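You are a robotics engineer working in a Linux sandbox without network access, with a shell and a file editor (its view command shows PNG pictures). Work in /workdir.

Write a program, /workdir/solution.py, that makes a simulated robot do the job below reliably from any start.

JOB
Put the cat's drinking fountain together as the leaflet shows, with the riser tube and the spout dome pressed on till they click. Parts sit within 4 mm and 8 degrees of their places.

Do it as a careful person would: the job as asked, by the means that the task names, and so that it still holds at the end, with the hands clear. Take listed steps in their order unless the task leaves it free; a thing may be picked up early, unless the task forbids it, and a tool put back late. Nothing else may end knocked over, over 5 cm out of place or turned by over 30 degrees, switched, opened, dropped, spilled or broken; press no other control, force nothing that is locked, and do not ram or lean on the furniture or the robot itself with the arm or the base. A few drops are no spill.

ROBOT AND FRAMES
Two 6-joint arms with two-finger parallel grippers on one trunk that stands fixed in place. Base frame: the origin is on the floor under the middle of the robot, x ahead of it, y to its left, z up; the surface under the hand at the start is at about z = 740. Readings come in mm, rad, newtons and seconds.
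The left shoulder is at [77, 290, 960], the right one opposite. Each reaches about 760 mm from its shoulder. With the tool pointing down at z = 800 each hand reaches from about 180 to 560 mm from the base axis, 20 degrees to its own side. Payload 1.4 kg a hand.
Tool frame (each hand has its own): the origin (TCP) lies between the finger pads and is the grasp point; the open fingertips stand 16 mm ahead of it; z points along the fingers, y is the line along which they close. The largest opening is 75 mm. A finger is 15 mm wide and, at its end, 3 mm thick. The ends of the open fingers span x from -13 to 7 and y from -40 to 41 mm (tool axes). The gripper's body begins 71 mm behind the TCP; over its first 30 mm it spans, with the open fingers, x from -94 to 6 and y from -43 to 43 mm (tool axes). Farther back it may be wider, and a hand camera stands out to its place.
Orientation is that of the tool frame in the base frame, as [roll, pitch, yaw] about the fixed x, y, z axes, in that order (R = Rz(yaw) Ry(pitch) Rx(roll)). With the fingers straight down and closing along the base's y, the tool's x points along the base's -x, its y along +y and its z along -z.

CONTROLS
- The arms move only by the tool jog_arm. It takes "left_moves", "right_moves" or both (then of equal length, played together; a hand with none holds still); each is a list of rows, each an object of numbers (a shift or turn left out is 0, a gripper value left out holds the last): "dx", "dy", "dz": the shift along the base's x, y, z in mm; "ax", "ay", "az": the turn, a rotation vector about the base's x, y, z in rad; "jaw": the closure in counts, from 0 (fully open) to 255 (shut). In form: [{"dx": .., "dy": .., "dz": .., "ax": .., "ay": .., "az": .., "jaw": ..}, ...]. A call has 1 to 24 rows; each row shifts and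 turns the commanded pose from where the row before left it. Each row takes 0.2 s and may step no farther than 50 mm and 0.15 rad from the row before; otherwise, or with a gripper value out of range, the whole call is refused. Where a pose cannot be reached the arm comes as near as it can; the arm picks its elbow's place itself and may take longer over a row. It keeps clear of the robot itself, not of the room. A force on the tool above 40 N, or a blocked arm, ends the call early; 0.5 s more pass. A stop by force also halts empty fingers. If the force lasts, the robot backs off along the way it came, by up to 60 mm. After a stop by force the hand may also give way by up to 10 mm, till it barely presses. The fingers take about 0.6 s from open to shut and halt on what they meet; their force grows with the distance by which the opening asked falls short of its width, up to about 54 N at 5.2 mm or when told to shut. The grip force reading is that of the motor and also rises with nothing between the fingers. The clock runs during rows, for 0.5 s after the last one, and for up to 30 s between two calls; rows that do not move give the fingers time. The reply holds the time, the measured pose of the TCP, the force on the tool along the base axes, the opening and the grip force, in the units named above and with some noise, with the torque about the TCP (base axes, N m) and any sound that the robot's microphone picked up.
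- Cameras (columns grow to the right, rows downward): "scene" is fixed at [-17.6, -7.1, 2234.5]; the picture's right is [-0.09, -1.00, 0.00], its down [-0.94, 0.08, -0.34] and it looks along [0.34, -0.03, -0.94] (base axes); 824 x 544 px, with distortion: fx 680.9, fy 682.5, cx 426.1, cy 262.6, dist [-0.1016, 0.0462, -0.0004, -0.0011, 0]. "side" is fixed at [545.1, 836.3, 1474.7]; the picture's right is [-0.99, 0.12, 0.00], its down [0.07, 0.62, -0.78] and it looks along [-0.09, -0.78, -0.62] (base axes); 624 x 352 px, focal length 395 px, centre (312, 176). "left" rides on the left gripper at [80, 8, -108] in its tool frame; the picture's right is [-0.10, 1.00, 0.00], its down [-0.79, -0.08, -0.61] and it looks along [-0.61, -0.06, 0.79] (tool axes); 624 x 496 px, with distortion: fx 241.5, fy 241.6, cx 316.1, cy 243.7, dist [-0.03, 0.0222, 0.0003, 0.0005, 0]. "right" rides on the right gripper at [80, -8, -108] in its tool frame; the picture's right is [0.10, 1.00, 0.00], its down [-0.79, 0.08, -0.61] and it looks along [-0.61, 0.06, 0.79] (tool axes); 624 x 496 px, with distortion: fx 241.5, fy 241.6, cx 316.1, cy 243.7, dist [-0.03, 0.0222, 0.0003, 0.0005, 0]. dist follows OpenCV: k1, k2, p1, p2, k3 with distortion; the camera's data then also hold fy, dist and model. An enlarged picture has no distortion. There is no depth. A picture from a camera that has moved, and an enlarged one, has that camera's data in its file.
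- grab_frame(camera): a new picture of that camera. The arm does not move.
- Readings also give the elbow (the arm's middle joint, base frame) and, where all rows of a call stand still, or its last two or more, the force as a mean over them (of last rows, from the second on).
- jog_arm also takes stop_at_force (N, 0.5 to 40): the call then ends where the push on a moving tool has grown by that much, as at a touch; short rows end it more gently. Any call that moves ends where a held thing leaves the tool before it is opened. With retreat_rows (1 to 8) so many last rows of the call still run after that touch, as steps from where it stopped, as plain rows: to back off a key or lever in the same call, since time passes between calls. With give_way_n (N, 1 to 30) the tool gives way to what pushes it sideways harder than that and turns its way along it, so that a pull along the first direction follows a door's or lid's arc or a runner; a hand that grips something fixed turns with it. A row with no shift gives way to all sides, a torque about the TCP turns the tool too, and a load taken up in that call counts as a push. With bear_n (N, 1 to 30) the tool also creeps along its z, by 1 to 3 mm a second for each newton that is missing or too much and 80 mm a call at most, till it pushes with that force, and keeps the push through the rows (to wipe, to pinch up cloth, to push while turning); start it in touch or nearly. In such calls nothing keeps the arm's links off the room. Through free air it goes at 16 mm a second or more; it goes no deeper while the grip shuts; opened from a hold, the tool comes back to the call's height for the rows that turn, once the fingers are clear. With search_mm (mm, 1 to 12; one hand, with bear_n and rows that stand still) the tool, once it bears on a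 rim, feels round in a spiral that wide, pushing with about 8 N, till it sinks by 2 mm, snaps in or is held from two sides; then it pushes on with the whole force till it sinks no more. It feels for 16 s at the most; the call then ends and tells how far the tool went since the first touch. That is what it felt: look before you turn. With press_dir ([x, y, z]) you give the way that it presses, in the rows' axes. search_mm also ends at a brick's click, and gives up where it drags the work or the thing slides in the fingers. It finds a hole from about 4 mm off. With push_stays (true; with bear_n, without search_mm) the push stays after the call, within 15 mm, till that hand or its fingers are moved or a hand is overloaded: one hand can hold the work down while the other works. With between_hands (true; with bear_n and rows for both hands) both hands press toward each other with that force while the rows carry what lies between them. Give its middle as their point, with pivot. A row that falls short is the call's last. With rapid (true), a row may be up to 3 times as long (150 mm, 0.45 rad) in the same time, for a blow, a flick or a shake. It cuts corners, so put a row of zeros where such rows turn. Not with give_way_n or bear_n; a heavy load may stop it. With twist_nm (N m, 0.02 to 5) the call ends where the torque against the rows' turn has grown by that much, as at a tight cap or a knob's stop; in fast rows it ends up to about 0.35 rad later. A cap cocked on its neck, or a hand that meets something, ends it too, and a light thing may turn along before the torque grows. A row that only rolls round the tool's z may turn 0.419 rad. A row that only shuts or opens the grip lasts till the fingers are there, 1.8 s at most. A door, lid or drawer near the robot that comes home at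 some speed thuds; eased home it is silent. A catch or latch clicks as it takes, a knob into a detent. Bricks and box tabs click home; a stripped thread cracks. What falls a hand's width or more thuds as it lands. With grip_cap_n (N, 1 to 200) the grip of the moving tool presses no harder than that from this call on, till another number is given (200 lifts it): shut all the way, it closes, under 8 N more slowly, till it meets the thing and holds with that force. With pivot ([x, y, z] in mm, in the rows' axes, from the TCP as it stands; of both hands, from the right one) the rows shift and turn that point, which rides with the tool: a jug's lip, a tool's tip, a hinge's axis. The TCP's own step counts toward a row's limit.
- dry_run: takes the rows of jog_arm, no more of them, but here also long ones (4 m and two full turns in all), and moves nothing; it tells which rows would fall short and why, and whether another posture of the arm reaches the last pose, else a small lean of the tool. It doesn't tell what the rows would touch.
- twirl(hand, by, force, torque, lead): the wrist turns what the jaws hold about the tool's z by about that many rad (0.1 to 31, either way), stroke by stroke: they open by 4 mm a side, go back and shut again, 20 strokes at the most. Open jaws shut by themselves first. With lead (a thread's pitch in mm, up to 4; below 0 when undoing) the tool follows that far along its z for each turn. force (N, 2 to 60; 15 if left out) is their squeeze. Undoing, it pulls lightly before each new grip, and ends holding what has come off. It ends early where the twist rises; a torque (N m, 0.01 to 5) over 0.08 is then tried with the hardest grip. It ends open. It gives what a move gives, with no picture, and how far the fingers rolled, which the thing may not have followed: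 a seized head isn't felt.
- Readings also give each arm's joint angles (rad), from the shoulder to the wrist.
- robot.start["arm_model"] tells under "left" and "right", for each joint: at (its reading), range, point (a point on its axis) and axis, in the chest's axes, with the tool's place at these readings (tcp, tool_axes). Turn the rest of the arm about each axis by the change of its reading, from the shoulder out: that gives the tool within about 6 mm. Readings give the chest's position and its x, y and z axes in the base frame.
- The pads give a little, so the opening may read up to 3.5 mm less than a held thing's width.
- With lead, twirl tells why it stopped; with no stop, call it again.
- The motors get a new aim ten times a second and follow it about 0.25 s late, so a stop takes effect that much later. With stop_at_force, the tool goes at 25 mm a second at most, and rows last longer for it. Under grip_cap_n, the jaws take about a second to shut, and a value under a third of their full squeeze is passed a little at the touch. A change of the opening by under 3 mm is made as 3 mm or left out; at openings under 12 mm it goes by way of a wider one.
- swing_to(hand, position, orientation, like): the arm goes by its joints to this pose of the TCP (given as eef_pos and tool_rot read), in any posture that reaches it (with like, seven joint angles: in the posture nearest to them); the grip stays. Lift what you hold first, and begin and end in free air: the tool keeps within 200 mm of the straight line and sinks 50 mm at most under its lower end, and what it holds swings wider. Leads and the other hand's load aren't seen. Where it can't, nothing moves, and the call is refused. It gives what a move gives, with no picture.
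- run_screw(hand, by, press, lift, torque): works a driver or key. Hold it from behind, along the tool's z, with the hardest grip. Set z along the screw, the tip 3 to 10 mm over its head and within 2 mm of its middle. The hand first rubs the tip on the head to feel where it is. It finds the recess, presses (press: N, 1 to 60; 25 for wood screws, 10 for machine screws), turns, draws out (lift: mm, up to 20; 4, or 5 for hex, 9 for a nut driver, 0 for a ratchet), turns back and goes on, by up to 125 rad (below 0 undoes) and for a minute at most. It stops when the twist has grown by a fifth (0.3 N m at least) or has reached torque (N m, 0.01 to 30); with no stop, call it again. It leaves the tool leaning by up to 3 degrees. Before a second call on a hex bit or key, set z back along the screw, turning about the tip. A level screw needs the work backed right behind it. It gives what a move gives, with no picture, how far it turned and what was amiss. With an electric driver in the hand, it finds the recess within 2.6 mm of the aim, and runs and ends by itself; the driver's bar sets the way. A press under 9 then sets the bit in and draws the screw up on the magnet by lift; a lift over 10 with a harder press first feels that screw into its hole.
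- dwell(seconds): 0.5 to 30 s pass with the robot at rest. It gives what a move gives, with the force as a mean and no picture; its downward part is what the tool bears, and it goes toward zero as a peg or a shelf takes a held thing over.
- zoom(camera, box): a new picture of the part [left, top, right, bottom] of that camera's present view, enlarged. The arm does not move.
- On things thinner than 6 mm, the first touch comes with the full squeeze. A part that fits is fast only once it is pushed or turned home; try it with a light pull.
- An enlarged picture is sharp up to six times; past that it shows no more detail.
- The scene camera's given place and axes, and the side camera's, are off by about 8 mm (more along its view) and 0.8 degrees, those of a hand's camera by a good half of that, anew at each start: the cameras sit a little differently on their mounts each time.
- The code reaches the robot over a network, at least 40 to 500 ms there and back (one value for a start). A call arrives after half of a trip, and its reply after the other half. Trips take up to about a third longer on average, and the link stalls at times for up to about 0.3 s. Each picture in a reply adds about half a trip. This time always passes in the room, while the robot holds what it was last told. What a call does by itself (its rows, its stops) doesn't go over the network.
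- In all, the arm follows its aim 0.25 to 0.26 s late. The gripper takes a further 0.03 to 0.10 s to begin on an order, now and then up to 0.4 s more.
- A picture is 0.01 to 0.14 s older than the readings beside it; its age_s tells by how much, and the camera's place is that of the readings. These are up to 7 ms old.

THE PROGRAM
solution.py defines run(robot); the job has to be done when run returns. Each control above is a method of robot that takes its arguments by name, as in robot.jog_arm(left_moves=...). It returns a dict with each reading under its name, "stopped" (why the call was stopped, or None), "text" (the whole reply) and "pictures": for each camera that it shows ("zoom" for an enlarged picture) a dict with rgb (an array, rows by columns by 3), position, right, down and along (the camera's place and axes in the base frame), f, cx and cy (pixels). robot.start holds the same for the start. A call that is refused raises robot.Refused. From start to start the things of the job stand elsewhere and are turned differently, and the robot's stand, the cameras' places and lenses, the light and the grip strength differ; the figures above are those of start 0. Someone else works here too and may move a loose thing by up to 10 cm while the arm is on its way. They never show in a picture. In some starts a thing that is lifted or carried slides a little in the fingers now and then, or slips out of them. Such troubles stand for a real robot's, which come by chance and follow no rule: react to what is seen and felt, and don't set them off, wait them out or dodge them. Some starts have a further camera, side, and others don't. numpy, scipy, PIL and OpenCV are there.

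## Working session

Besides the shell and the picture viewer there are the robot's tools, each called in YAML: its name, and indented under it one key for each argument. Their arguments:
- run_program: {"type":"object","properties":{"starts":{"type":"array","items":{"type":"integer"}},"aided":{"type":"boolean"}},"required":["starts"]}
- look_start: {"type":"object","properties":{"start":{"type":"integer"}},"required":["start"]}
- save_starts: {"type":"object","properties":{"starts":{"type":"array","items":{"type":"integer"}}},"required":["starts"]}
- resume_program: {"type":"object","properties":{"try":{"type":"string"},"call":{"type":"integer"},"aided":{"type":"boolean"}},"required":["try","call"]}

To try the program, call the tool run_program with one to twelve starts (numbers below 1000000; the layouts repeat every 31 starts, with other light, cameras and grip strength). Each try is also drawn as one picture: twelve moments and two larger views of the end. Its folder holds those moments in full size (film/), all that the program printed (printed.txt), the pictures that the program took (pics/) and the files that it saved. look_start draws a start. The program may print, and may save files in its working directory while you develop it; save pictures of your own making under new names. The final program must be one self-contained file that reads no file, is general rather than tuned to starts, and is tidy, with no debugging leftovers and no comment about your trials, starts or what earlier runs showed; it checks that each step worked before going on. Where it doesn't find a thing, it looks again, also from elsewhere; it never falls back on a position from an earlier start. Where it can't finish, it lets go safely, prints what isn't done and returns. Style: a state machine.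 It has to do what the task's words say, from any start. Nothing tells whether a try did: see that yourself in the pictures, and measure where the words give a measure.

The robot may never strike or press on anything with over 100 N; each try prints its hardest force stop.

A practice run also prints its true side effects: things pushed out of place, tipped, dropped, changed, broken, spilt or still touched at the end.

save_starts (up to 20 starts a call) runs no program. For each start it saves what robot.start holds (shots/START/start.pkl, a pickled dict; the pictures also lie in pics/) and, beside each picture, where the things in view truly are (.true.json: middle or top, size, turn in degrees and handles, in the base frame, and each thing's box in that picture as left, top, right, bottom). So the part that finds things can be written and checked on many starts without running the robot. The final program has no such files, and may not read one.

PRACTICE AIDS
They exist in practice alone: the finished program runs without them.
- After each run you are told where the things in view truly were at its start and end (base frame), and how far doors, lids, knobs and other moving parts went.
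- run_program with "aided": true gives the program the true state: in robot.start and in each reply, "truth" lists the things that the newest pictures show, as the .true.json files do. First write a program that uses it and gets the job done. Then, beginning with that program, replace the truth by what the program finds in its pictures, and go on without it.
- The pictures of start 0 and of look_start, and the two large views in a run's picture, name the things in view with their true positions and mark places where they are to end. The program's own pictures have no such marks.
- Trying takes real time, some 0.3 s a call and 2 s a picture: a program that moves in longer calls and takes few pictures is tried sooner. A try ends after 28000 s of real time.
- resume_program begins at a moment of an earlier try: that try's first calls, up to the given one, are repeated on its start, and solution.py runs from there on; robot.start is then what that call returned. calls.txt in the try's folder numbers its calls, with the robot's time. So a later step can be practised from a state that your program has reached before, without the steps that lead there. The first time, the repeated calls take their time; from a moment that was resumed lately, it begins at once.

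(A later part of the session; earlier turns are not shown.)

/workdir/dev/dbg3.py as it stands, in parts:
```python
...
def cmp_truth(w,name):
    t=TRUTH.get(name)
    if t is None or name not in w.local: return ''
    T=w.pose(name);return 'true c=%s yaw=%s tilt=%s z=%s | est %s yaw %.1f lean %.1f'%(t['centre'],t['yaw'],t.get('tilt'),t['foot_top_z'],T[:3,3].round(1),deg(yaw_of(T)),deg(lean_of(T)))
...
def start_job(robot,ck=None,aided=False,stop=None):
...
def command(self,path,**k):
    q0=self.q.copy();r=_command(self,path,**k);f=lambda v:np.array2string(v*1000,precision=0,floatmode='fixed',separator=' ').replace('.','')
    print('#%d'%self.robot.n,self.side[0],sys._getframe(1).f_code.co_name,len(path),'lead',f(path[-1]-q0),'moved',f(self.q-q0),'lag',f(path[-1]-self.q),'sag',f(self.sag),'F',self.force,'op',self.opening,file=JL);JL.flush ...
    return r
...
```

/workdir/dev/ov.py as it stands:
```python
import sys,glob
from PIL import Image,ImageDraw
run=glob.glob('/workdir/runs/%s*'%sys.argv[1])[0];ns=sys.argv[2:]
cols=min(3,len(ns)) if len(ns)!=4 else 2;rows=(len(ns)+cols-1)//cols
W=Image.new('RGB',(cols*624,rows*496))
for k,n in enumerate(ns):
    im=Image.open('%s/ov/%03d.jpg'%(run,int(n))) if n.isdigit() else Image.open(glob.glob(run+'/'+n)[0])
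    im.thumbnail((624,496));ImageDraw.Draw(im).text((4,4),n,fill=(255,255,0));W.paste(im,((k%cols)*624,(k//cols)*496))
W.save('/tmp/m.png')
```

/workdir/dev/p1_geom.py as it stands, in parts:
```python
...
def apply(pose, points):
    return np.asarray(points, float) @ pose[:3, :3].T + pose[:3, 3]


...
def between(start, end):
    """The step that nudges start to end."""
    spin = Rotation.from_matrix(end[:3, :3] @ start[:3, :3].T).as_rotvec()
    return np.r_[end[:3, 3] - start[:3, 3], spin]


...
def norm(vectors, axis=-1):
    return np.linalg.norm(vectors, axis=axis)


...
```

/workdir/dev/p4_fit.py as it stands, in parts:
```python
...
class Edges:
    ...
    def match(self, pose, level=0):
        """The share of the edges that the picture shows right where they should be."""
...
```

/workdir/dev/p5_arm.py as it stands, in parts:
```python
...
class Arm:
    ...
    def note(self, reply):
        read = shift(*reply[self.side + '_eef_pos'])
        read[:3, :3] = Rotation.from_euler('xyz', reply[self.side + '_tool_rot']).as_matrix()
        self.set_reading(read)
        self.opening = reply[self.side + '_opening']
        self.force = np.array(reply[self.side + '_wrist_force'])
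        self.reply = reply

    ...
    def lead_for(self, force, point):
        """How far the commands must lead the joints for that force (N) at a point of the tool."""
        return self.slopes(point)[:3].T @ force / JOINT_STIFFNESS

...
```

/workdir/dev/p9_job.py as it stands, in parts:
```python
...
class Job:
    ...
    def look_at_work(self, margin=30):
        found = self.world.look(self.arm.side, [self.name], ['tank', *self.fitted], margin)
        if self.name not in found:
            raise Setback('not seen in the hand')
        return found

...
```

```bash
cd /workdir/runs/016_start18; cut -c1-200 log.txt | grep -v "see left pump\|see right pump"; tail -3 calls.txt
```

```text
== #43 t=0 real=74 choose pump true c=[420.0, 72.0, 767.0] yaw=-6.0 tilt=0 z=[744.0, 790.0] | est [421.5  74.7 742.6] yaw -6.7 lean 1.7
== #43 t=0 real=74 plan foam 
== #43 t=0 real=74 take foam true c=[401.0, 217.0, 755.0] yaw=-34.0 tilt=0 z=[740.0, 770.0] | est [401. 217. 740.] yaw -34.0 lean 0.0
  #45 left {} F [-0.2, 0.5, 0.8] op 64.2 0.1 | 
  #46 see left foam m=0.71 sh=1.00 d=[ 3.9 -6.0  0.1 -1.5 -2.8  2.7] sd=[8.7 9.4 6.9 3.4 3.4 3.9] 0.2s
  #47 move l [  1.2  -3.9 -25.4  -1.4  -3.0   2.5] -> [ 0.1  0.7  1.1 -0.1 -0.6 -0.0] F [ 0.5 -0.9  0.5] calls 1 
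  #48 see left foam m=0.56 sh=1.00 d=[ 0.3  0.6  0.2 -0.1 -0.1 -0.2] sd=[1.3 2.5 1.4 0.6 0.7 0.6] 0.1s
  #49 move l [ -0.1   1.8 -24.1  -0.3  -0.5  -0.2] -> [ 0.2 -0.9  1.1 -0.0 -0.3 -0.0] F [-0.1 -0.5  0.7] calls 1 
  #50 left {} F [-0.1, -0.1, 0.2] op 36.0 3.9 | 
  #51 move l [ 0.0  0.0 35.0  0.0  0.0  0.0] -> [-0.3  0.4  0.6 -0.0  0.2  0.0] F [-1.2  0.6 -0.3] calls 1 
  #52 see left foam m=0.52 sh=0.57 d=[ 2.1  2.9  0.4  1.1 -0.3  0.4] sd=[1.7 1.9 2.0 3.0 3.0 3.0] 0.2s
== #52 t=76 real=97 carry foam true c=[401.0, 217.0, 789.0] yaw=-33.0 tilt=0 z=[774.0, 804.0] | est [402.7 219.7 775.1] yaw -32.9 lean 1.4
  #55 see left tank m=0.73 sh=0.83 d=[-12.0  -6.1   0.8  -1.3   2.3   1.2] sd=[7.6 8.0 5.1 1.7 1.7 2.8] 0.3s
  #55 see left foam m=0.55 sh=0.58 d=[-0.1 -0.1 -0.0 -0.0 -0.1  0.0] sd=[0.2 0.3 0.3 0.7 0.8 0.8] 0.0s
== #55 t=87 real=116 fit foam 
  #56 move l [ -6.8  -3.8 -81.0  -1.5   2.6   1.2] -> [-0.6 -1.2 -1.0 -0.3  0.1 -0.4] F [-1.1  0.9  0.4] calls 1 
  #57 see left tank m=0.65 sh=0.09 d=[ 0.9  0.9 -0.9 -0.0 -0.1  0.2] sd=[2.1 2.3 2.0 0.5 0.6 0.5] 0.1s
  #57 see left foam m=0.44 sh=0.36 d=[ 0.0  0.0  0.0 -0.1 -0.2  0.2] sd=[0.2 0.3 0.3 0.7 0.7 0.7] 0.0s
  #58 line_up l [ 0.2 -1.9 -7.5 -0.1  0.4 -0.3] -> [-3.4  2.8 -8.4  1.0  1.0  0.1] F [-1.3 -0.1  0.5] calls 1 True
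  #59 see left tank m=0.48 sh=0.11 d=[ 0.7  0.6  0.7  0.1 -0.2 -0.2] sd=[0.5 0.5 0.6 0.4 0.5 0.4] 0.1s
  #59 see left foam m=0.40 sh=0.41 d=[ 0.0  0.0  0.0 -0.1 -0.2  0.2] sd=[0.2 0.2 0.3 0.4 0.6 0.7] 0.0s
  #59 line_up l [-2.7  2.1 -7.8  1.0  1.1 -0.1] -> [-2.7  2.1 -7.8  1.0  1.1 -0.1] F [-1.3 -0.1  0.5] calls 0 
  #60 dip l [-2.7  2.1 -7.8  1.0  1.1 -0.1] -> [ 1.6 -0.3  9.4  0.2  0.1 -0.0] F [-1.   0.8  2.8] calls 1 
  #61 see left tank m=0.40 sh=0.07 d=[-0.4  0.1 -0.1  0.2 -0.0 -0.0] sd=[0.7 0.8 1.1 0.5 0.5 0.4] 0.1s
  #61 see left foam m=0.62 sh=0.37 d=[-0.2  0.1  0.1 -0.5 -0.3  0.0] sd=[0.4 0.4 0.4 0.6 0.7 0.8] 0.1s
  enter 9.5 True height 1.1 [-1.8  0.9  0.8 -0.7 -0.3  0.2]
  #62 move l [ 1.9 -1.3 -6.8  0.7  0.3 -0.2] -> [ 1.4 -0.5 -6.8  0.1 -0.0  0.0] F [-1.6  0.8  4. ] calls 1 
== #62 t=97 real=136 release foam true c=[416.0, 39.0, 760.0] yaw=174.0 tilt=4 z=[744.0, 776.0] | est [416.1  40.4 743.8] yaw 174.0 lean 0.1
  #64 left {} F [-0.7, -0.9, 0.2] op 52.7 0.1 | 
  #65 move l [  0.0   0.0 103.7   0.0   0.0   0.0] -> [-0.0  0.9  3.7  0.1 -0.0  0.1] F [-0.2  0.2  0. ] calls 1 
  #66 see left tank m=0.60 sh=0.42 d=[-0.1  0.5  1.8  0.0 -0.1 -0.2] sd=[3.2 3.5 2.5 0.8 0.8 0.8] 0.2s
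  #66 see left foam m=0.78 sh=0.71 d=[ 1.8  0.7 -1.6  1.9  0.6 -0.8] sd=[1.2 1.2 1.2 1.5 1.5 1.5] 0.1s
== #66 t=102 real=142 choose foam true c=[417.0, 40.0, 759.0] yaw=175.0 tilt=0 z=[744.0, 774.0] | est [416.2  41.1 743.6] yaw 173.2 lean 2.0
== #66 t=102 real=142 plan cover 
== #66 t=102 real=142 take cover true c=[507.0, 228.0, 760.0] yaw=-149.0 tilt=0 z=[740.0, 780.0] | est [507. 228. 740.] yaw -149.0 lean 0.0
  #67 left {} F [2.3, 0.3, -1.1] op 75.0 0.1 | 
  #69 see left cover m=0.69 sh=1.00 d=[ 5.8 12.5  1.3  0.4  0.2 -0.6] sd=[6.4 7.4 4.8 1.6 1.6 2.7] 0.3s
  #70 move l [  4.9  11.7 -27.0   0.5   0.3  -0.9] -> [ 1.3  0.3  0.5  0.3 -0.3  0.2] F [-1.3 -0.7  0.6] calls 1 
  #71 see left cover m=0.75 sh=1.00 d=[-0.2  0.6 -0.3  0.3 -0.5 -0.1] sd=[0.9 2.3 1.4 0.5 0.5 0.5] 0.1s
  #72 move l [ -0.3   0.6 -28.8   0.4  -0.8   0.0] -> [ 0.7  0.8  0.2  0.3 -0.2 -0.1] F [-0.5  0.3  0.6] calls 1 
  #73 left {} F [-0.8, 0.5, 0.2] op 57.0 55.2 | 
  #74 move l [ 0.0  0.0 35.0  0.0  0.0  0.0] -> [ 0.2  0.2  2.4 -0.0  0.0  0.0] F [-0.7 -0.5 -1.6] calls 1 
  #75 see left cover m=0.62 sh=0.81 d=[-1.6  5.1  0.7 -0.6  0.8  2.4] sd=[1.5 2.0 2.0 3.0 3.0 3.0] 0.3s
== #75 t=118 real=159 carry cover true c=[506.0, 235.0, 792.0] yaw=-165.0 tilt=0 z=[772.0, 812.0] | est [507.3 234.6 773.5] yaw -165.0 lean 1.0
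  #78 see left tank m=0.81 sh=0.51 d=[-8.9 -5.5 -4.0 -0.1  0.7  0.6] sd=[7.2 7.6 5.2 1.6 1.6 2.0] 0.3s
  #78 see left foam m=0.00 sh=0.00 d=[0.0 0.0 0.0 0.0 0.0 0.0] sd=[0.7 0.7 0.8 0.9 1.2 0.7] 0.0s
  #78 see left cover m=0.54 sh=0.82 d=[-0.1  0.0 -0.0 -0.0  0.0  0.0] sd=[0.2 0.2 0.2 0.2 0.3 0.2] 0.0s
== #78 t=127 real=171 fit cover 
  #79 move l [ -5.7  -4.1 -85.6   0.1   0.0   0.4] -> [-0.4  0.7 -1.7 -0.0 -0.1  0.0] F [-0.4  0.9  0.3] calls 1 
  #80 see left tank m=0.74 sh=0.29 d=[-0.4 -0.2 -0.5 -0.0 -0.1 -0.1] sd=[2.4 2.8 2.2 0.7 0.8 0.7] 0.1s
  #80 see left foam m=0.00 sh=0.00 d=[0.0 0.0 0.0 0.0 0.0 0.0] sd=[0.6 0.6 0.8 0.9 1.1 0.7] 0.0s
  #80 see left cover m=0.68 sh=0.66 d=[-0.0  0.0  0.1  0.0  0.0 -0.1] sd=[0.2 0.2 0.2 0.2 0.3 0.2] 0.1s
  #84 line_up l [-0.3 -0.5 -8.4 -0.1 -0.2  0.0] -> [-3.3  2.3 -8.6  0.3  0.3  0.1] F [-2.3  1.9 -0.1] calls 4 True
  #85 see left tank m=0.74 sh=0.29 d=[-0.0  0.6  0.4  0.0  0.1  0.0] sd=[1.0 1.2 0.9 0.3 0.4 0.3] 0.2s
  #85 see left foam m=0.00 sh=0.00 d=[0.0 0.0 0.0 0.0 0.0 0.0] sd=[0.6 0.6 0.8 0.9 1.1 0.7] 0.0s
  #85 see left cover m=0.66 sh=0.70 d=[ 0.0  0.1  0.1  0.0 -0.0 -0.1] sd=[0.2 0.1 0.2 0.2 0.2 0.2] 0.0s
  #85 line_up l [-3.3  1.9 -8.3  0.4  0.4  0.1] -> [-3.3  1.9 -8.3  0.4  0.4  0.1] F [-2.3  1.9 -0.1] calls 0 
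  #86 dip l [-3.3  1.9 -8.3  0.4  0.4  0.1] -> [-0.4  0.2  9.4 -0.5 -0.4 -0.1] F [-0.7  1.4  3.6] calls 1 
  #87 see left tank m=0.74 sh=0.23 d=[ 0.6  0.5 -1.0 -0.1 -0.1  0.1] sd=[0.7 0.9 1.0 0.2 0.3 0.2] 0.1s
  #87 see left foam m=0.00 sh=0.00 d=[0.0 0.0 0.0 0.0 0.0 0.0] sd=[0.6 0.6 0.9 0.9 1.1 0.7] 0.0s
  #87 see left cover m=0.69 sh=0.56 d=[-0.0 -0.1  0.0 -0.0  0.0 -0.1] sd=[0.3 0.3 0.3 0.5 0.5 0.5] 0.0s
  enter 9.5 True height 1.5 [-0.5  0.3  0.9  0.4  0.6 -0.1]
  #88 move l [ 0.1  0.0 -6.9 -0.4 -0.6  0.1] -> [-0.7  0.9 -7.3 -0.1 -0.1 -0.0] F [ 0.5 -0.8  6.4] calls 1 
== #88 t=140 real=192 release cover true c=[419.0, 60.0, 765.0] yaw=-5.0 tilt=1 z=[744.0, 785.0] | est [418.   58.3 744.3] yaw -5.9 lean 0.2
  #90 left {} F [-0.3, 0.6, 0.8] op 67.0 0.2 | 
  #91 move l [ 0.0  0.0 95.4  0.0  0.0  0.0] -> [-0.5  0.1  1.5 -0.1  0.0  0.1] F [-0.2  0.   0. ] calls 1 
  #92 see left tank m=0.83 sh=0.51 d=[ 0.2  0.8  1.8  0.1 -0.2  0.1] sd=[2.6 2.6 2.4 0.6 0.6 0.6] 0.3s
  #92 see left foam m=0.00 sh=0.00 d=[0.0 0.0 0.0 0.0 0.0 0.0] sd=[0.6 0.6 0.8 0.9 1.1 0.7] 0.0s
  #92 see left cover m=0.61 sh=1.00 d=[-0.2  1.0 -1.6 -0.4 -0.4 -0.1] sd=[1.2 1.2 1.2 1.5 1.5 1.5] 0.1s
== #92 t=144 real=198 choose cover true c=[419.0, 60.0, 764.0] yaw=-5.0 tilt=0 z=[744.0, 784.0] | est [417.5  59.5 743.4] yaw -6.0 lean 0.2
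== #92 t=144 real=198 plan riser 
== #92 t=144 real=198 take riser true c=[256.0, -257.0, 790.0] yaw=-114.0 tilt=0 z=[748.0, 833.0] | est [ 256. -257.  748.] yaw -114.0 lean 0.0
  #94 right {} F [0.8, 0.4, -0.2] op 35.3 0.1 | 
  #95 see right riser m=0.79 sh=0.90 d=[-4.8 -5.2 -2.7 -1.4  1.1 -0.1] sd=[7.0 7.8 4.7 1.6 1.6 1.8] 0.2s
  #96 move r [ -3.2  -2.5 -31.9  -1.5   1.4  -0.1] -> [ 1.8  0.4  2.1  0.2 -0.7  0.0] F [-0.2  1.4  0.2] calls 1 
  #97 see right riser m=0.78 sh=1.00 d=[-0.2 -0.5  0.3 -0.2  0.0 -0.1] sd=[1.8 2.9 1.8 0.9 0.6 1.9] 0.2s
  #98 move r [  1.3   0.5 -29.8   0.0  -0.7   0.0] -> [ 1.1  0.5  1.3  0.2 -0.3 -0.1] F [0.  0.  0.4] calls 1 
  #99 right {} F [0.3, -0.7, -0.5] op 14.6 54.8 | 
  #100 move r [ 0.0  0.0 35.0  0.0  0.0  0.0] -> [-0.4  0.2 -0.6 -0.2  0.6  0.1] F [ 0.   0.1 -0.9] calls 1 
  #101 see right riser m=0.77 sh=0.72 d=[ 0.8  0.5  0.3 -0.2 -0.5  0.5] sd=[1.6 2.0 2.0 3.0 3.0 3.0] 0.2s
== #101 t=161 real=215 carry riser true c=[256.0, -257.0, 826.0] yaw=-114.0 tilt=1 z=[783.0, 869.0] | est [ 256.1 -257.6  783.6] yaw -113.6 lean 1.1
  #103 see right tank m=0.81 sh=0.41 d=[ 2.3  4.9  1.5  1.6 -0.4  0.1] sd=[8.6 8.4 5.5 1.7 1.7 2.3] 0.4s
  #103 see right foam m=0.00 sh=0.00 d=[0.0 0.0 0.0 0.0 0.0 0.0] sd=[0.6 0.7 0.8 1.0 1.1 0.7] 0.0s
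  #103 see right cover m=0.55 sh=0.95 d=[ 0.1  0.2  0.1  0.1 -0.1  0.0] sd=[0.6 0.5 0.6 0.6 0.7 0.4] 0.1s
  #103 see right riser m=0.70 sh=0.72 d=[ 0.1  0.2 -0.1 -0.1  0.0 -0.4] sd=[0.3 0.3 0.5 0.4 0.4 2.9] 0.0s
== #103 t=167 real=225 fit riser 
  #104 move r [ -1.2  -0.2 -41.5   2.0  -0.6   0.3] -> [-1.4  0.2  0.7  0.2 -0.1 -0.1] F [2.4 2.7 0.5] calls 1 
  #105 see right tank m=0.67 sh=0.25 d=[ 1.7 -0.3 -0.8 -0.0  0.1 -0.5] sd=[3.1 3.0 2.2 0.7 0.7 0.7] 0.1s
  #105 see right foam m=0.00 sh=0.00 d=[0.0 0.0 0.0 0.0 0.0 0.0] sd=[0.6 0.7 0.8 1.0 1.1 0.7] 0.0s
  #105 see right cover m=0.58 sh=0.55 d=[-0.0 -0.2  0.5  0.3  0.3  0.1] sd=[0.4 0.4 0.5 0.5 0.5 0.3] 0.0s
  #105 see right riser m=0.57 sh=0.72 d=[ 0.1  0.0 -0.2 -0.1  0.1 -0.7] sd=[0.3 0.3 0.5 0.4 0.4 2.9] 0.1s
  #109 line_up r [ 1.0 -0.1 -5.3  0.4  0.0  0.3] -> [-0.2 -0.5 -0.7  0.6  0.5 -0.0] F [-0.8 -0.5 -0.4] calls 4 True
  #110 see right tank m=0.64 sh=0.23 d=[-0.4  0.4 -0.2 -0.2 -0.2 -0.0] sd=[1.7 1.6 0.9 0.4 0.4 0.4] 0.1s
  #110 see right foam m=0.00 sh=0.00 d=[0.0 0.0 0.0 0.0 0.0 0.0] sd=[0.6 0.7 0.8 1.0 1.1 0.7] 0.0s
  #110 see right cover m=0.57 sh=0.56 d=[-0.0 -0.2  0.2  0.0  0.1  0.1] sd=[0.3 0.4 0.4 0.4 0.4 0.3] 0.0s
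  #110 see right riser m=0.58 sh=0.73 d=[ 0.1  0.0 -0.2 -0.1  0.1  1.9] sd=[0.3 0.3 0.4 0.3 0.3 2.8] 0.0s
  #111 line_up r [-1.1 -0.0 -0.9  0.6  0.4 -1.7] -> [-0.1 -0.9 -0.7  0.2  0.1 -0.2] F [-0.4 -1.5 -0.5] calls 1 True
  #112 see right tank m=0.67 sh=0.23 d=[ 0.3 -0.4 -0.2 -0.0 -0.0 -0.1] sd=[0.6 0.6 0.2 0.3 0.2 0.2] 0.0s
  #112 see right foam m=0.00 sh=0.00 d=[0.0 0.0 0.0 0.0 0.0 0.0] sd=[0.6 0.7 0.8 0.9 1.1 0.7] 0.0s
  #112 see right cover m=0.56 sh=0.57 d=[ 0.0 -0.1  0.0  0.0  0.1 -0.0] sd=[0.3 0.3 0.2 0.3 0.3 0.2] 0.0s
  #112 see right riser m=0.56 sh=0.72 d=[ 0.1  0.0 -0.1 -0.1  0.1 -0.7] sd=[0.3 0.2 0.4 0.3 0.3 2.5] 0.0s
  #114 line_up r [-0.6 -0.7 -0.8  0.3  0.0  0.5] -> [-0.8 -0.5 -1.1  0.4  0.1  0.0] F [0.9 1.1 0.2] calls 2 True
  #115 see right tank m=0.63 sh=0.23 d=[ 0.2  0.1  0.0 -0.0 -0.0 -0.0] sd=[0.3 0.3 0.2 0.2 0.2 0.1] 0.1s
  #115 see right foam m=0.00 sh=0.00 d=[0.0 0.0 0.0 0.0 0.0 0.0] sd=[0.6 0.7 0.7 0.9 1.1 0.7] 0.0s
  #115 see right cover m=0.56 sh=0.56 d=[ 0.1 -0.0  0.1  0.0  0.0 -0.0] sd=[0.2 0.2 0.2 0.3 0.2 0.2] 0.0s
  #115 see right riser m=0.57 sh=0.72 d=[ 0.1 -0.0 -0.1 -0.1  0.0 -0.8] sd=[0.2 0.2 0.3 0.2 0.3 2.5] 0.0s
  #116 dip r [-1.1 -0.4 -0.8  0.4  0.1  0.8] -> [-1.3 -0.9  2.2  0.2  0.2  0.7] F [0.2 0.3 7.1] calls 1 
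  #117 see right tank m=0.64 sh=0.22 d=[-0.1 -0.1 -0.9 -0.0 -0.0 -0.0] sd=[0.3 0.3 0.5 0.2 0.2 0.1] 0.1s
  #117 see right foam m=0.00 sh=0.00 d=[0.0 0.0 0.0 0.0 0.0 0.0] sd=[0.6 0.7 0.8 0.9 1.1 0.7] 0.0s
  #117 see right cover m=0.54 sh=0.56 d=[-0.0 -0.1 -0.0  0.0  0.0  0.0] sd=[0.2 0.2 0.3 0.2 0.2 0.2] 0.0s
  #117 see right riser m=0.59 sh=0.73 d=[ 0.1 -0.1 -0.1 -0.2  0.0  0.9] sd=[0.4 0.4 0.4 0.5 0.6 2.5] 0.1s
  #118 stir r  F [-1.3 -2.6  1.6] calls 1 
  #119 see right tank m=0.67 sh=0.22 d=[-0.4  0.2  0.0  0.1  0.0 -0.0] sd=[0.5 0.5 0.8 0.2 0.2 0.2] 0.2s
  #119 see right foam m=0.00 sh=0.00 d=[0.0 0.0 0.0 0.0 0.0 0.0] sd=[0.6 0.7 0.8 0.9 1.1 0.7] 0.0s
  #119 see right cover m=0.42 sh=0.64 d=[-0.1 -0.3 -0.1  0.0  0.0  0.1] sd=[0.2 0.3 0.3 0.3 0.2 0.2] 0.1s
  #119 see right riser m=0.53 sh=0.60 d=[ 0.1 -0.0 -0.0 -0.1 -0.1 -0.4] sd=[0.4 0.4 0.5 0.6 0.6 2.4] 0.1s
  enter 12 True height 1.9 [ 0.4 -0.3  1.7 -1.0  0.3 -0.0]
== #119 t=186 real=260 press riser true c=[421.0, 80.0, 822.0] yaw=-5.0 tilt=1 z=[779.0, 865.0] | est [420.1  80.4 778.8] yaw -6.0 lean 1.0
  #127 right {} F [0.2, 0.5, 3.2] op 14.6 54.9 | stops so far: 1 stopped in row 3 (right hand): the arm was blocked; the commanded pose is now the measured one
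  #128 press r  F [-1.1 -1.6  9.5] calls 9 
  #129 see right tank m=0.65 sh=0.21 d=[-0.8  0.4 -0.9  0.0  0.0  0.0] sd=[1.8 1.7 1.1 0.4 0.4 0.4] 0.1s
  #129 see right foam m=0.00 sh=0.00 d=[0.0 0.0 0.0 0.0 0.0 0.0] sd=[0.6 0.7 0.8 1.0 1.1 0.7] 0.0s
  #129 see right cover m=0.49 sh=0.63 d=[-0.1 -0.4  0.0  0.1  0.1  0.2] sd=[0.3 0.4 0.3 0.3 0.3 0.2] 0.1s
  #129 see right riser m=0.51 sh=0.59 d=[ 0.1  0.0 -0.0 -0.1 -0.0 -0.5] sd=[0.3 0.3 0.4 0.4 0.4 2.4] 0.0s
== #129 t=199 real=280 release riser true c=[421.0, 81.0, 821.0] yaw=-5.0 tilt=0 z=[778.0, 863.0] | est [421.4  82.3 777.3] yaw -6.5 lean 0.5
  #131 right {} F [0.1, 0.2, 1.2] op 24.8 0.1 | stops so far: 1
  #132 move r [ 0.0  0.0 40.0  0.0  0.0  0.0] -> [ 3.7  5.0 12.5  1.1 -1.0  0.1] F [ 0.9  0.6 -0.6] calls 1 
  #133 see right tank m=0.76 sh=0.39 d=[ 1.6 -0.5  2.4 -0.0 -0.1  0.1] sd=[1.6 1.6 1.4 0.4 0.4 0.4] 0.2s
  #133 see right foam m=0.00 sh=0.00 d=[0.0 0.0 0.0 0.0 0.0 0.0] sd=[0.6 0.7 0.8 0.9 1.1 0.7] 0.0s
  #133 see right cover m=0.46 sh=0.88 d=[ 0.0 -0.2 -0.1 -0.0 -0.1  0.0] sd=[0.2 0.3 0.2 0.3 0.2 0.2] 0.1s
  #133 see right riser m=0.61 sh=0.85 d=[ 0.8  1.5  1.4 -1.0  1.4 -0.2] sd=[1.2 1.2 1.2 1.5 1.5 1.5] 0.1s
== #133 t=203 real=287 choose riser true c=[421.0, 81.0, 821.0] yaw=-5.0 tilt=0 z=[778.0, 863.0] | est [420.4  81.  775.9] yaw -6.6 lean 1.9
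== #133 t=203 real=287 plan deck 
== #133 t=203 real=287 take deck true c=[420.0, 402.0, 752.0] yaw=-125.0 tilt=0 z=[740.0, 764.0] | est [420. 402. 740.] yaw -125.0 lean 0.0
  #135 left {} F [0.4, 0.4, -0.5] op 48.0 0.0 | stops so far: 1
  #136 see left deck m=0.84 sh=0.75 d=[ 2.3  7.4  2.0  0.3 -0.0 -0.9] sd=[6.1 7.1 4.8 1.5 1.5 2.7] 0.3s
  #137 move l [ -1.5   5.5 -23.4   0.6  -0.5  -0.6] -> [-2.5 -1.7 -0.5  0.1  0.0 -0.1] F [-0.2 -0.5  0.5] calls 1 
  #138 see left deck m=0.81 sh=0.76 d=[-0.9  3.7  0.0  0.2  0.1  0.3] sd=[1.0 2.3 1.2 0.4 0.4 0.4] 0.2s
  #139 move l [ -2.8   1.7 -25.2   0.3   0.1   0.2] -> [-1.9 -1.3 -0.5  0.1  0.0 -0.0] F [0.2 0.2 0.8] calls 1 
  #140 left {} F [-0.1, -0.7, -0.1] op 26.7 55.4 | stops so far: 1
  #141 move l [ 0.0  0.0 35.0  0.0  0.0  0.0] -> [-0.5  0.7  3.1 -0.0 -0.2 -0.0] F [-0.6 -0.2 -2.2] calls 1 
  #142 see left deck m=0.78 sh=0.73 d=[ 0.2 -1.0  0.5 -0.1 -0.1  0.3] sd=[1.7 1.8 2.0 3.0 3.0 3.0] 0.2s
== #142 t=219 real=307 carry deck true c=[421.0, 403.0, 783.0] yaw=-125.0 tilt=0 z=[771.0, 795.0] | est [421.9 403.3 772.4] yaw -125.1 lean 0.1
  #145 see left tank m=0.00 sh=0.01 d=[ 1.2 -2.5  0.8 -0.3 -0.2 -0.0] sd=[7.7 8.4 5.2 1.7 1.6 2.0] 0.3s
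  #145 see left foam m=0.00 sh=0.00 d=[0.0 0.0 0.0 0.0 0.0 0.0] sd=[7.7 8.3 5.3 1.9 2.0 2.1] 0.0s
  #145 see left cover m=0.00 sh=0.00 d=[0.0 0.0 0.0 0.0 0.0 0.0] sd=[7.6 8.3 5.1 1.7 1.7 2.0] 0.0s
  #145 see left riser m=0.00 sh=0.00 d=[0.0 0.0 0.0 0.0 0.0 0.0] sd=[7.1 7.8 5.1 1.8 1.8 2.5] 0.0s
  #145 see left deck m=0.28 sh=0.73 d=[ 0.3  0.3 -0.0  0.1  0.1 -0.1] sd=[0.1 0.1 0.2 0.2 0.2 0.1] 0.1s
!! setback not seen in the hand
== #145 t=228 real=324 recover deck 
== #145 t=228 real=324 finish deck 
== end #145 t=228 real=324 ['pump', 'foam', 'cover', 'riser']
143 225.5 s jog_arm
144 227.5 s jog_arm
145 227.6 s zoom
```

```bash
cd /workdir/runs/016_start18; grep -E "line_up|press" joints.txt | cut -c1-190
```

```text
#58 l line_up 1 lead [  1  -3   2 -28  19  11] moved [ -0   1  -5 -14   9   6] lag [  1  -4   7 -13  10   5] sag [ 1 -3  2 -3  3  1] F [-1.3 -0.1  0.5] op 36.0
#81 l line_up 1 lead [  1  -7   2 -22  -3   2] moved [ 1  3 -6 -7 -0  0] lag [ -1  -9   8 -15  -2   1] sag [ 1 -7  2 -0 -3  2] F [-0.7  1.  -0.7] op 57.0
#82 l line_up 1 lead [  1  -7   2 -17  11   2] moved [-2 -1  1 -6  1 -2] lag [  2  -6   1 -12  10   4] sag [ 1 -7  2 -0 -3  2] F [-0.5 -0.5 -0.7] op 57.0
#83 l line_up 1 lead [ 1 -7  2  9 -3  2] moved [ 0 -2  2  1 -2  0] lag [ 0 -5 -0  8 -1  1] sag [ 1 -7  2 -0 -3  2] F [0.3 0.1 0.1] op 57.0
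#84 l line_up 1 lead [ 1 -7  2 -0  3  2] moved [-1  2 -1  1  1  1] lag [ 2 -8  3 -2  2  0] sag [ 1 -7  2 -0 -3  2] F [-2.3  1.9 -0.1] op 57.0
#106 r line_up 1 lead [ -4  -9  10 -24   0 -14] moved [  2   2   8 -19   2  -6] lag [ -6 -11   2  -6  -2  -8] sag [-4 -9 10 -9  0 -3] F [-0.1 -0.3 -0.7] op 14.6
#107 r line_up 1 lead [-4 -9 10  1 11 -3] moved [2 1 4 3 6 1] lag [ -5 -10   6  -1   6  -4] sag [-4 -9 10 -9  0 -3] F [-0.4 -0.5 -0.1] op 14.6
#108 r line_up 1 lead [ -4  -9  10 -19   0  -3] moved [  1  -2   3 -11  -4   1] lag [-5 -7  7 -8  4 -4] sag [-4 -9 10 -9  0 -3] F [ 1.5  1.7 -1.1] op 14.6
#109 r line_up 1 lead [-4 -9 10  3 11 -3] moved [-2  3 -2  6  2 -2] lag [ -2 -12  13  -3  10  -1] sag [-4 -9 10 -9  0 -3] F [-0.8 -0.5 -0.4] op 14.6
#111 r line_up 1 lead [-4 -9 10 -0 14 33] moved [ 1 -0  1  0  4 28] lag [-4 -9 10 -0  9  5] sag [-4 -9 10 -9  0 -3] F [-0.4 -1.5 -0.5] op 14.6
#113 r line_up 1 lead [ -4  -9  10  -9   0 -16] moved [ 0 -0  1 -1 -1 -8] lag [-4 -9 10 -9  1 -8] sag [-4 -9 10 -9  0 -3] F [-0.2  1.2  0.1] op 14.6
#114 r line_up 1 lead [-4 -9 10 -0  0 -3] moved [-0 -0 -1  1 -0 -0] lag [-3 -9 11 -1  0 -3] sag [-4 -9 10 -9  0 -3] F [0.9 1.1 0.2] op 14.6
#120 r press 1 lead [-4 34 36 13 -4 -2] moved [-0 -2  6 -3 -1 -2] lag [-3 36 31 17 -3  0] sag [-4 -9 10 -9  0 -3] F [1.  0.2 6.6] op 14.6
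#121 r press 1 lead [-4 56 49 25 -6 -2] moved [ 0 -1  5 -5  0  0] lag [-4 56 45 29 -6 -2] sag [-4 -9 10 -9  0 -3] F [ 0.4  0.8 10. ] op 14.6
#122 r press 1 lead [-4 77 62 36 -8 -1] moved [-0  4 -0 -3 -1 -0] lag [-4 73 62 39 -7 -1] sag [-4 -9 10 -9  0 -3] F [-0.4  0.1 13.2] op 14.6
#123 r press 1 lead [-4 99 75 47 -9 -1] moved [ 1  0  2 -1  0 -1] lag [ -5  99  73  48 -10   0] sag [-4 -9 10 -9  0 -3] F [-1.1 -0.4 17.6] op 14.6
#124 r press 1 lead [ -4 120  88  58 -11  -0] moved [-0 -1  5 -4 -2 -0] lag [ -4 122  83  62  -9  -0] sag [-4 -9 10 -9  0 -3] F [-0.7 -1.  20.8] op 14.6
#125 r press 1 lead [ -4 142 101  69 -13   0] moved [ 1  1  6  0  1 -0] lag [ -4 141  95  69 -14   0] sag [-4 -9 10 -9  0 -3] F [-0.7 -1.2 22.2] op 14.6
#126 r press 1 lead [ -4 162 113  76 -15   1] moved [ 2  2 12 -9  2  1] lag [ -5 160 101  86 -17  -0] sag [-4 -9 10 -9  0 -3] F [-1.9 -1.5 26.1] op 14.6
#127 r press 1 lead [ -4 183 125  84 -18   1] moved [  0 -14  -8  -7   1   3] lag [ -4 197 132  91 -18  -1] sag [-4 -9 10 -9  0 -3] F [0.2 0.5 3.2] op 14.6
#128 r press 3 lead [-4 20 28  7 -3 -2] moved [-2 -2  8 -7 -3 -2] lag [-2 22 20 14  0 -0] sag [-4 -9 10 -9  0 -3] F [-1.1 -1.6  9.5] op 14.6
```

```bash
cd /workdir; python dev/ov.py 016 57 105 129 133 142 145; cat > solution.py <<'E'
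for _f in('h','dbg2','dbg3'): exec(open('/workdir/dev/%s.py'%_f).read())
def press(self):
    arm=self.arm;point=apply(self.world.local[self.name],(0,0,0));q0=arm.q.copy()
    print(sorted(arm.reply.keys()))
    for force in list(range(2,27,2)):
        arm.command([arm.q+arm.sag+arm.lead_for(np.array([0,0,-force]),point)],rest=2)
        r=arm.reply;log(force,apply(arm.pose,point),arm.force,r.get('right_mean force'),norm(between(arm.aim,arm.read)[:3]),[l for l in r['text'].split('\n') if not re.match(r'^(time|left|right|chest)',l)])
    arm.command([arm.q + arm.sag + arm.lead_for(np.array([0,0,-26]) * k, point) for k in (0.7, 0.4, 0.15)])
    for k in range(2):
        r=arm.robot.jog_arm(right_moves=[{'dx':0}]*24,bear_n=30,press_dir=[0,0,-1]);arm.note(r)
        log(apply(arm.pose,point),r['text'])
    self.look_at_work();log(cmp_truth(self.world,'riser'))
Job.press=press
def run(robot):
    start_job(robot,aided=True,ck='/workdir/runs/016_start18/ck/0119_press.pkl')
E
```

```text
(no output)
```

View /tmp/m.png

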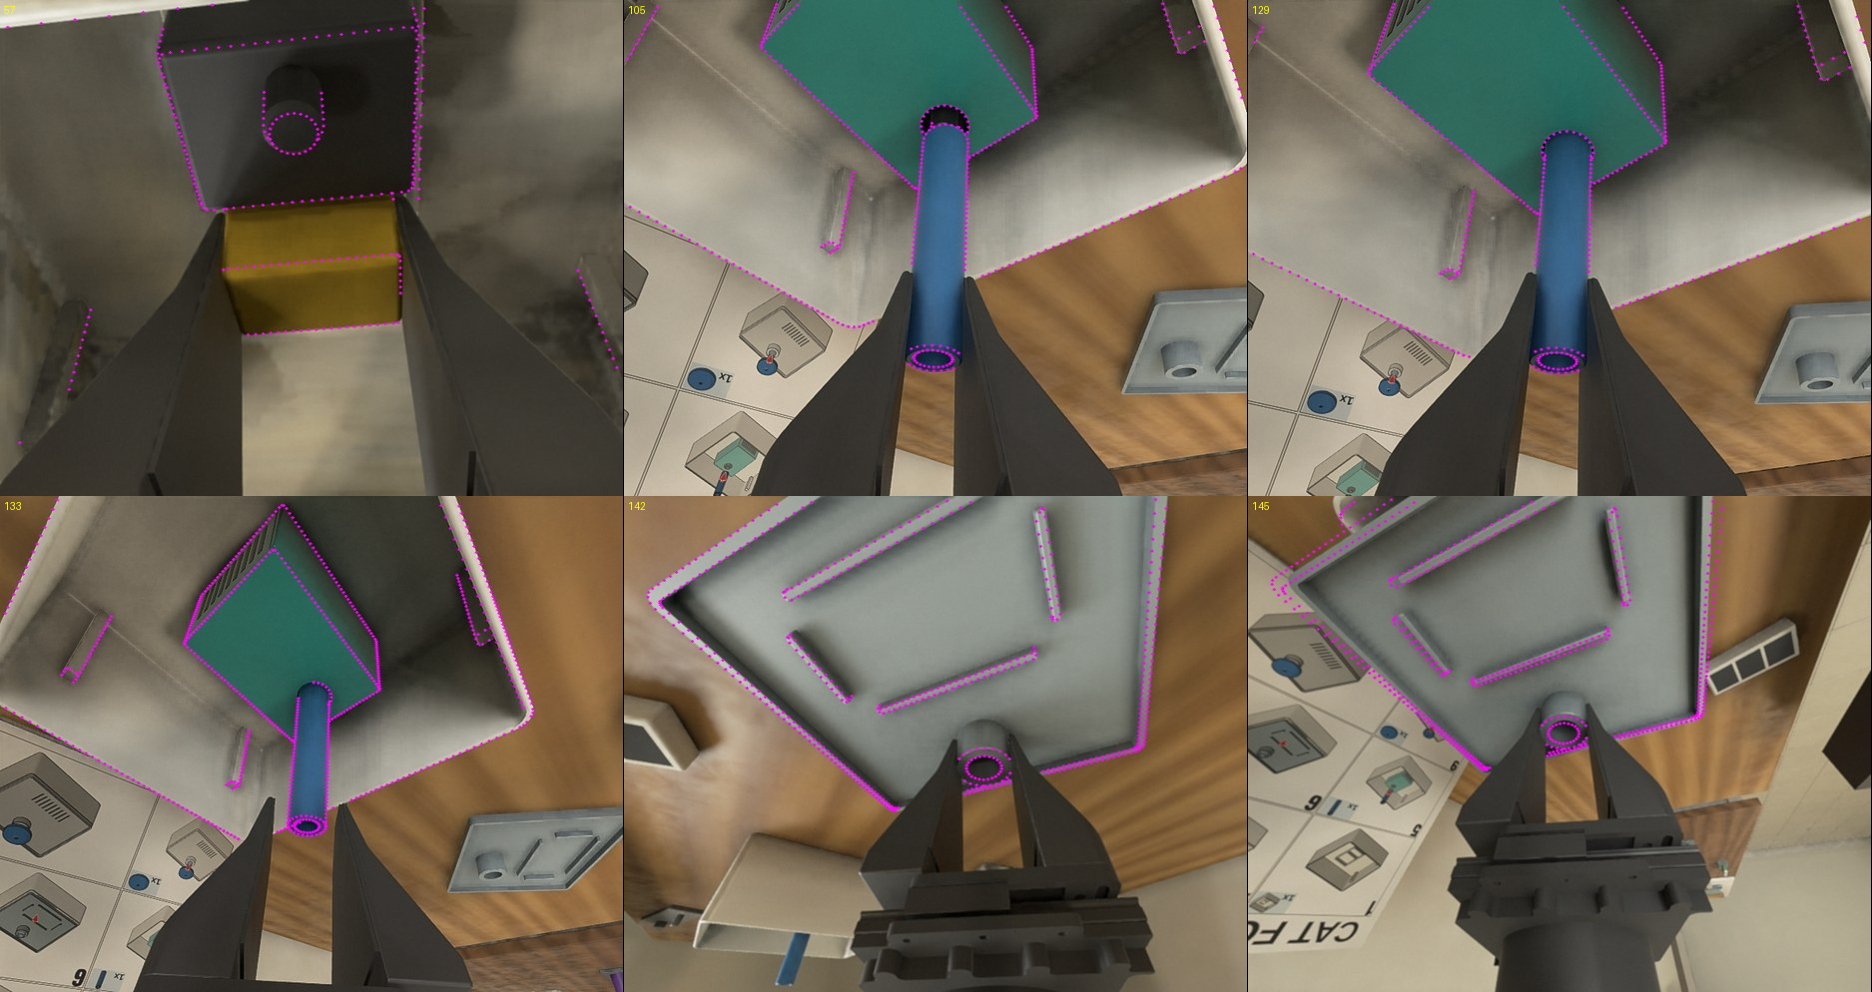

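resume_program:
  try: "016_start18"
  call: 119
  aided: true

```text
start 18: the program ran to its end; ended at 217 s after 17 calls; force stops 0; side effects: cat tank is still touched; cat riser is still touched; picture: runs/017_start18/film.png
truly, at the start (base frame, mm): fountain tank middle [418.0, 46.0, 782.0], turned -6.0 degrees; fountain pump middle [263.0, 89.0, 763.0], turned 64.0 degrees; foam block middle [401.0, 217.0, 755.0], turned -34.0 degrees; pump cover middle [507.0, 228.0, 760.0], turned -149.0 degrees; filter deck middle [420.0, 402.0, 752.0], turned -125.0 degrees; carbon filter middle [256.0, 244.0, 749.0], turned -164.0 degrees; drinking plate middle [450.0, -341.0, 754.0], turned -62.0 degrees; riser tube middle [256.0, -257.0, 790.0], turned -114.0 degrees; spout dome middle [414.0, -118.0, 757.0], turned 105.0 degrees; drying stand middle [240.0, -294.0, 753.0], turned -114.0 degrees
truly, at the end (base frame, mm): fountain tank middle [422.0, 77.0, 815.0], turned -5.0 degrees; fountain pump middle [437.0, 101.0, 797.0], turned -34.0 degrees; foam block middle [419.0, 62.0, 798.0], turned 175.0 degrees; pump cover middle [439.0, 94.0, 802.0], turned -28.0 degrees; filter deck middle [420.0, 402.0, 752.0], turned -125.0 degrees; carbon filter middle [256.0, 244.0, 749.0], turned -164.0 degrees; drinking plate middle [450.0, -341.0, 754.0], turned -62.0 degrees; spout dome middle [414.0, -118.0, 757.0], turned 105.0 degrees; leaflet middle [714.0, -8.0, 873.0], turned -81.0 degrees
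['chest axes', 'chest position', 'left_eef_pos', 'left_elbow', 'left_finger_force', 'left_joint angles', 'left_opening', 'left_tool_rot', 'left_torque', 'left_wrist_force', "right joints allow a turn about the tool's z of", 'right_eef_pos', 'right_elbow', 'right_finger_force', 'right_joint angles', 'right_opening', 'right_tool_rot', 'right_torque', 'right_wrist_force', 'stopped', 'text', 'time', 'truth']
riser: not seen in the hand
end 136 calls ['pump', 'foam', 'cover']
```

```bash
cd /workdir/runs/017_start18; cut -c1-400 log.txt | grep -v "see \|^left"; cat joints.txt | cut -c1-190
```

```text
== #119 t=0 real=134 press riser true c=[421.0, 80.0, 822.0] yaw=-5.0 tilt=1 z=[779.0, 865.0] | est [420.1  80.4 778.8] yaw -6.0 lean 1.0
2 [420.35  80.45 778.94] [-1.5 -0.8  0.8] [-0.87, -0.63, 1.27] 10.270071325127867 []
4 [420.25  80.35 778.44] [-0.8 -0.6  3.9] [-1.09, -0.6, 4.78] 21.086859582899194 []
6 [419.94  80.15 777.93] [1.3 0.2 7.3] [0.13, 0.88, 6.79] 32.5416734016162 []
8 [419.63  80.05 777.23] [-2.5 -0.6  8. ] [0.04, 0.3, 9.67] 43.63994319104017 []
10 [419.63  80.15 776.93] [ 0.2 -0.1 13.2] [-0.77, -0.68, 12.21] 55.49283412906608 []
12 [419.31  80.15 776.62] [-0.5  0.  14. ] [-0.11, -0.06, 13.28] 66.68697313343073 []
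14 [418.91  80.07 775.31] [-0.3 -1.3 15.2] [-1.42, -0.95, 15.07] 76.75460725946435 ['heard: snap']
16 [418.77  80.02 774.91] [-0.7 -0.8 16.7] [-1.3, -1.08, 17.19] 88.39475024421488 []
18 [418.25  79.73 774.4 ] [-1.7 -1.  21.8] [-1.43, -0.63, 21.11] 99.26123551844714 []
20 [417.1   78.71 772.79] [-1.7 -0.4 22.4] [-1.39, -1.28, 23.09] 108.45875897993731 []
22 [416.31  78.22 772.  ] [-1.2 -1.1 25.1] [-1.17, -1.22, 25.47] 119.14787959244818 []
24 [414.39  76.48 767.06] [-1.7 -0.8 25.2] [-1.38, -1.48, 25.75] 126.12235576178252 []
  #132 right {} F [0.8, 0.9, 1.6] op 14.6 55.1 | stops so far: 1 stopped in row 3 (right hand): the arm was blocked; the commanded pose is now the measured one
26 [420.98  83.27 777.54] [0.8 0.9 1.6] [-1.17, -0.68, 30.52] 0.0 ['stops so far: 1', 'stopped in row 3 (right hand): the arm was blocked; the commanded pose is now the measured one']
  #134 right {'bear_n': 30, 'press_dir': [0, 0, -1]} F [-7.4, -6.0, 27.3] op 14.6 55.3 | stops so far: 1
[431.33  92.91 770.86] time: 210.5
right_eef_pos: [427.8, 83.4, 846.3]
right_tool_rot: [-3.113, 0.471, -2.428]
right_wrist_force: [-7.4, -6.0, 27.3]
right_mean force: [-5.29, -4.76, 22.75]
right_torque: [-0.39, 0.09, -0.02]
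right_opening: 14.6
right_finger_force: 55.3
right_joint angles: [0.822, 0.84, 0.0, 1.194, 0.642, 1.648, 0.096]
right_elbow: [207.1, -141.0, 1135.9]
right joints allow a turn about the tool's z of: [1.92, -2.094]
chest position: [-0.5, -0.3, 960.0]
chest axes: [[1.0, 0.0, 0.0006], [0.0, 1.0, 0.0002], [-0.0006, -0.0002, 1.0]]
stops so far: 1
  #135 right {'bear_n': 30, 'press_dir': [0, 0, -1]} F [-1.4, -0.8, 2.5] op 14.6 55.4 | stops so far: 2 stopped in row 24 (right hand): the arm was blocked (hand on something outside); the commanded pose is now the measured one
[519.78 177.84 756.4 ] time: 216.4
right_eef_pos: [496.3, 150.0, 822.5]
right_tool_rot: [3.119, 0.848, -2.491]
right_wrist_force: [-1.4, -0.8, 2.5]
right_mean force: [-3.1, -3.16, 22.19]
right_torque: [0.05, 0.02, -0.1]
right_opening: 14.6
right_finger_force: 55.4
right_joint angles: [0.82, 0.991, 0.0, 1.183, 0.122, 1.676, 0.112]
right_elbow: [223.8, -124.0, 1104.8]
right joints allow a turn about the tool's z of: [1.92, -2.094]
chest position: [-0.1, -0.2, 960.0]
chest axes: [[1.0, -0.0001, 0.0001], [0.0001, 1.0, 0.0], [-0.0001, 0.0, 1.0]]
stops so far: 2
stopped in row 24 (right hand): the arm was blocked (hand on something outside); the commanded pose is now the measured one
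!! setback not seen in the hand
== #136 t=216 real=185 recover riser 
== #136 t=216 real=185 finish riser 
== end #136 t=216 real=185 ['pump', 'foam', 'cover']
#120 r press 1 lead [-4  5 19 -2 -1 -3] moved [-0 -1  1 -2 -1 -2] lag [-3  6 18 -0 -1 -1] sag [-4 -9 10 -9  0 -3] F [-1.5 -0.8  0.8] op 14.6
#121 r press 1 lead [-4 20 28  6 -3 -2] moved [ 0 -0  3 -2  0  0] lag [-4 20 25  8 -3 -2] sag [-4 -9 10 -9  0 -3] F [-0.8 -0.6  3.9] op 14.6
#122 r press 1 lead [-4 34 36 14 -4 -2] moved [ 0  2 -1  2  0  1] lag [-4 32 38 12 -4 -3] sag [-4 -9 10 -9  0 -3] F [1.3 0.2 7.3] op 14.6
#123 r press 1 lead [-4 48 45 21 -5 -2] moved [ 0 -1  5 -4 -1 -2] lag [-4 49 40 25 -4 -0] sag [-4 -9 10 -9  0 -3] F [-2.5 -0.6  8. ] op 14.6
#124 r press 1 lead [-4 63 54 28 -6 -1] moved [ 0  1  0 -1  0  0] lag [-4 62 53 29 -6 -2] sag [-4 -9 10 -9  0 -3] F [ 0.2 -0.1 13.2] op 14.6
#125 r press 1 lead [-4 77 62 36 -8 -1] moved [ 0  2 -3  3 -0  0] lag [-4 75 65 33 -8 -2] sag [-4 -9 10 -9  0 -3] F [-0.5  0.  14. ] op 14.6
#126 r press 1 lead [-4 92 71 43 -9 -1] moved [-1  2  1 -1 -2 -0] lag [-3 90 69 44 -6 -0] sag [-4 -9 10 -9  0 -3] F [-0.3 -1.3 15.2] op 14.6
#127 r press 1 lead [ -4 106  79  50 -10  -1] moved [ 0 -2  5 -5 -1 -2] lag [ -4 108  74  54  -9   1] sag [-4 -9 10 -9  0 -3] F [-0.7 -0.8 16.7] op 14.6
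#128 r press 1 lead [ -4 120  88  57 -11  -0] moved [ 0  1  1  1 -0  0] lag [ -4 120  87  57 -11  -1] sag [-4 -9 10 -9  0 -3] F [-1.7 -1.  21.8] op 14.6
#129 r press 1 lead [ -4 134  96  64 -12  -0] moved [ 1  0  5 -1  2  1] lag [ -5 134  91  65 -14  -1] sag [-4 -9 10 -9  0 -3] F [-1.7 -0.4 22.4] op 14.6
#130 r press 1 lead [ -4 148 104  69 -14   0] moved [  0  -7  16 -11  -0  -1] lag [ -4 155  88  80 -13   2] sag [-4 -9 10 -9  0 -3] F [-1.2 -1.1 25.1] op 14.6
#131 r press 1 lead [ -4 162 113  77 -15   1] moved [-0  5  9 -5 -1  0] lag [ -4 157 104  82 -14   0] sag [-4 -9 10 -9  0 -3] F [-1.7 -0.8 25.2] op 14.6
#132 r press 1 lead [ -4 175 120  79 -16   1] moved [  0 -18  -2 -17   2   4] lag [ -4 193 122  97 -18  -3] sag [-4 -9 10 -9  0 -3] F [0.8 0.9 1.6] op 14.6
#133 r press 3 lead [-4 19 28  7 -2 -2] moved [ 1 -4 10 -8 -2 -1] lag [-4 23 18 16 -0 -1] sag [-4 -9 10 -9  0 -3] F [0.7 0.6 7.6] op 14.6
```

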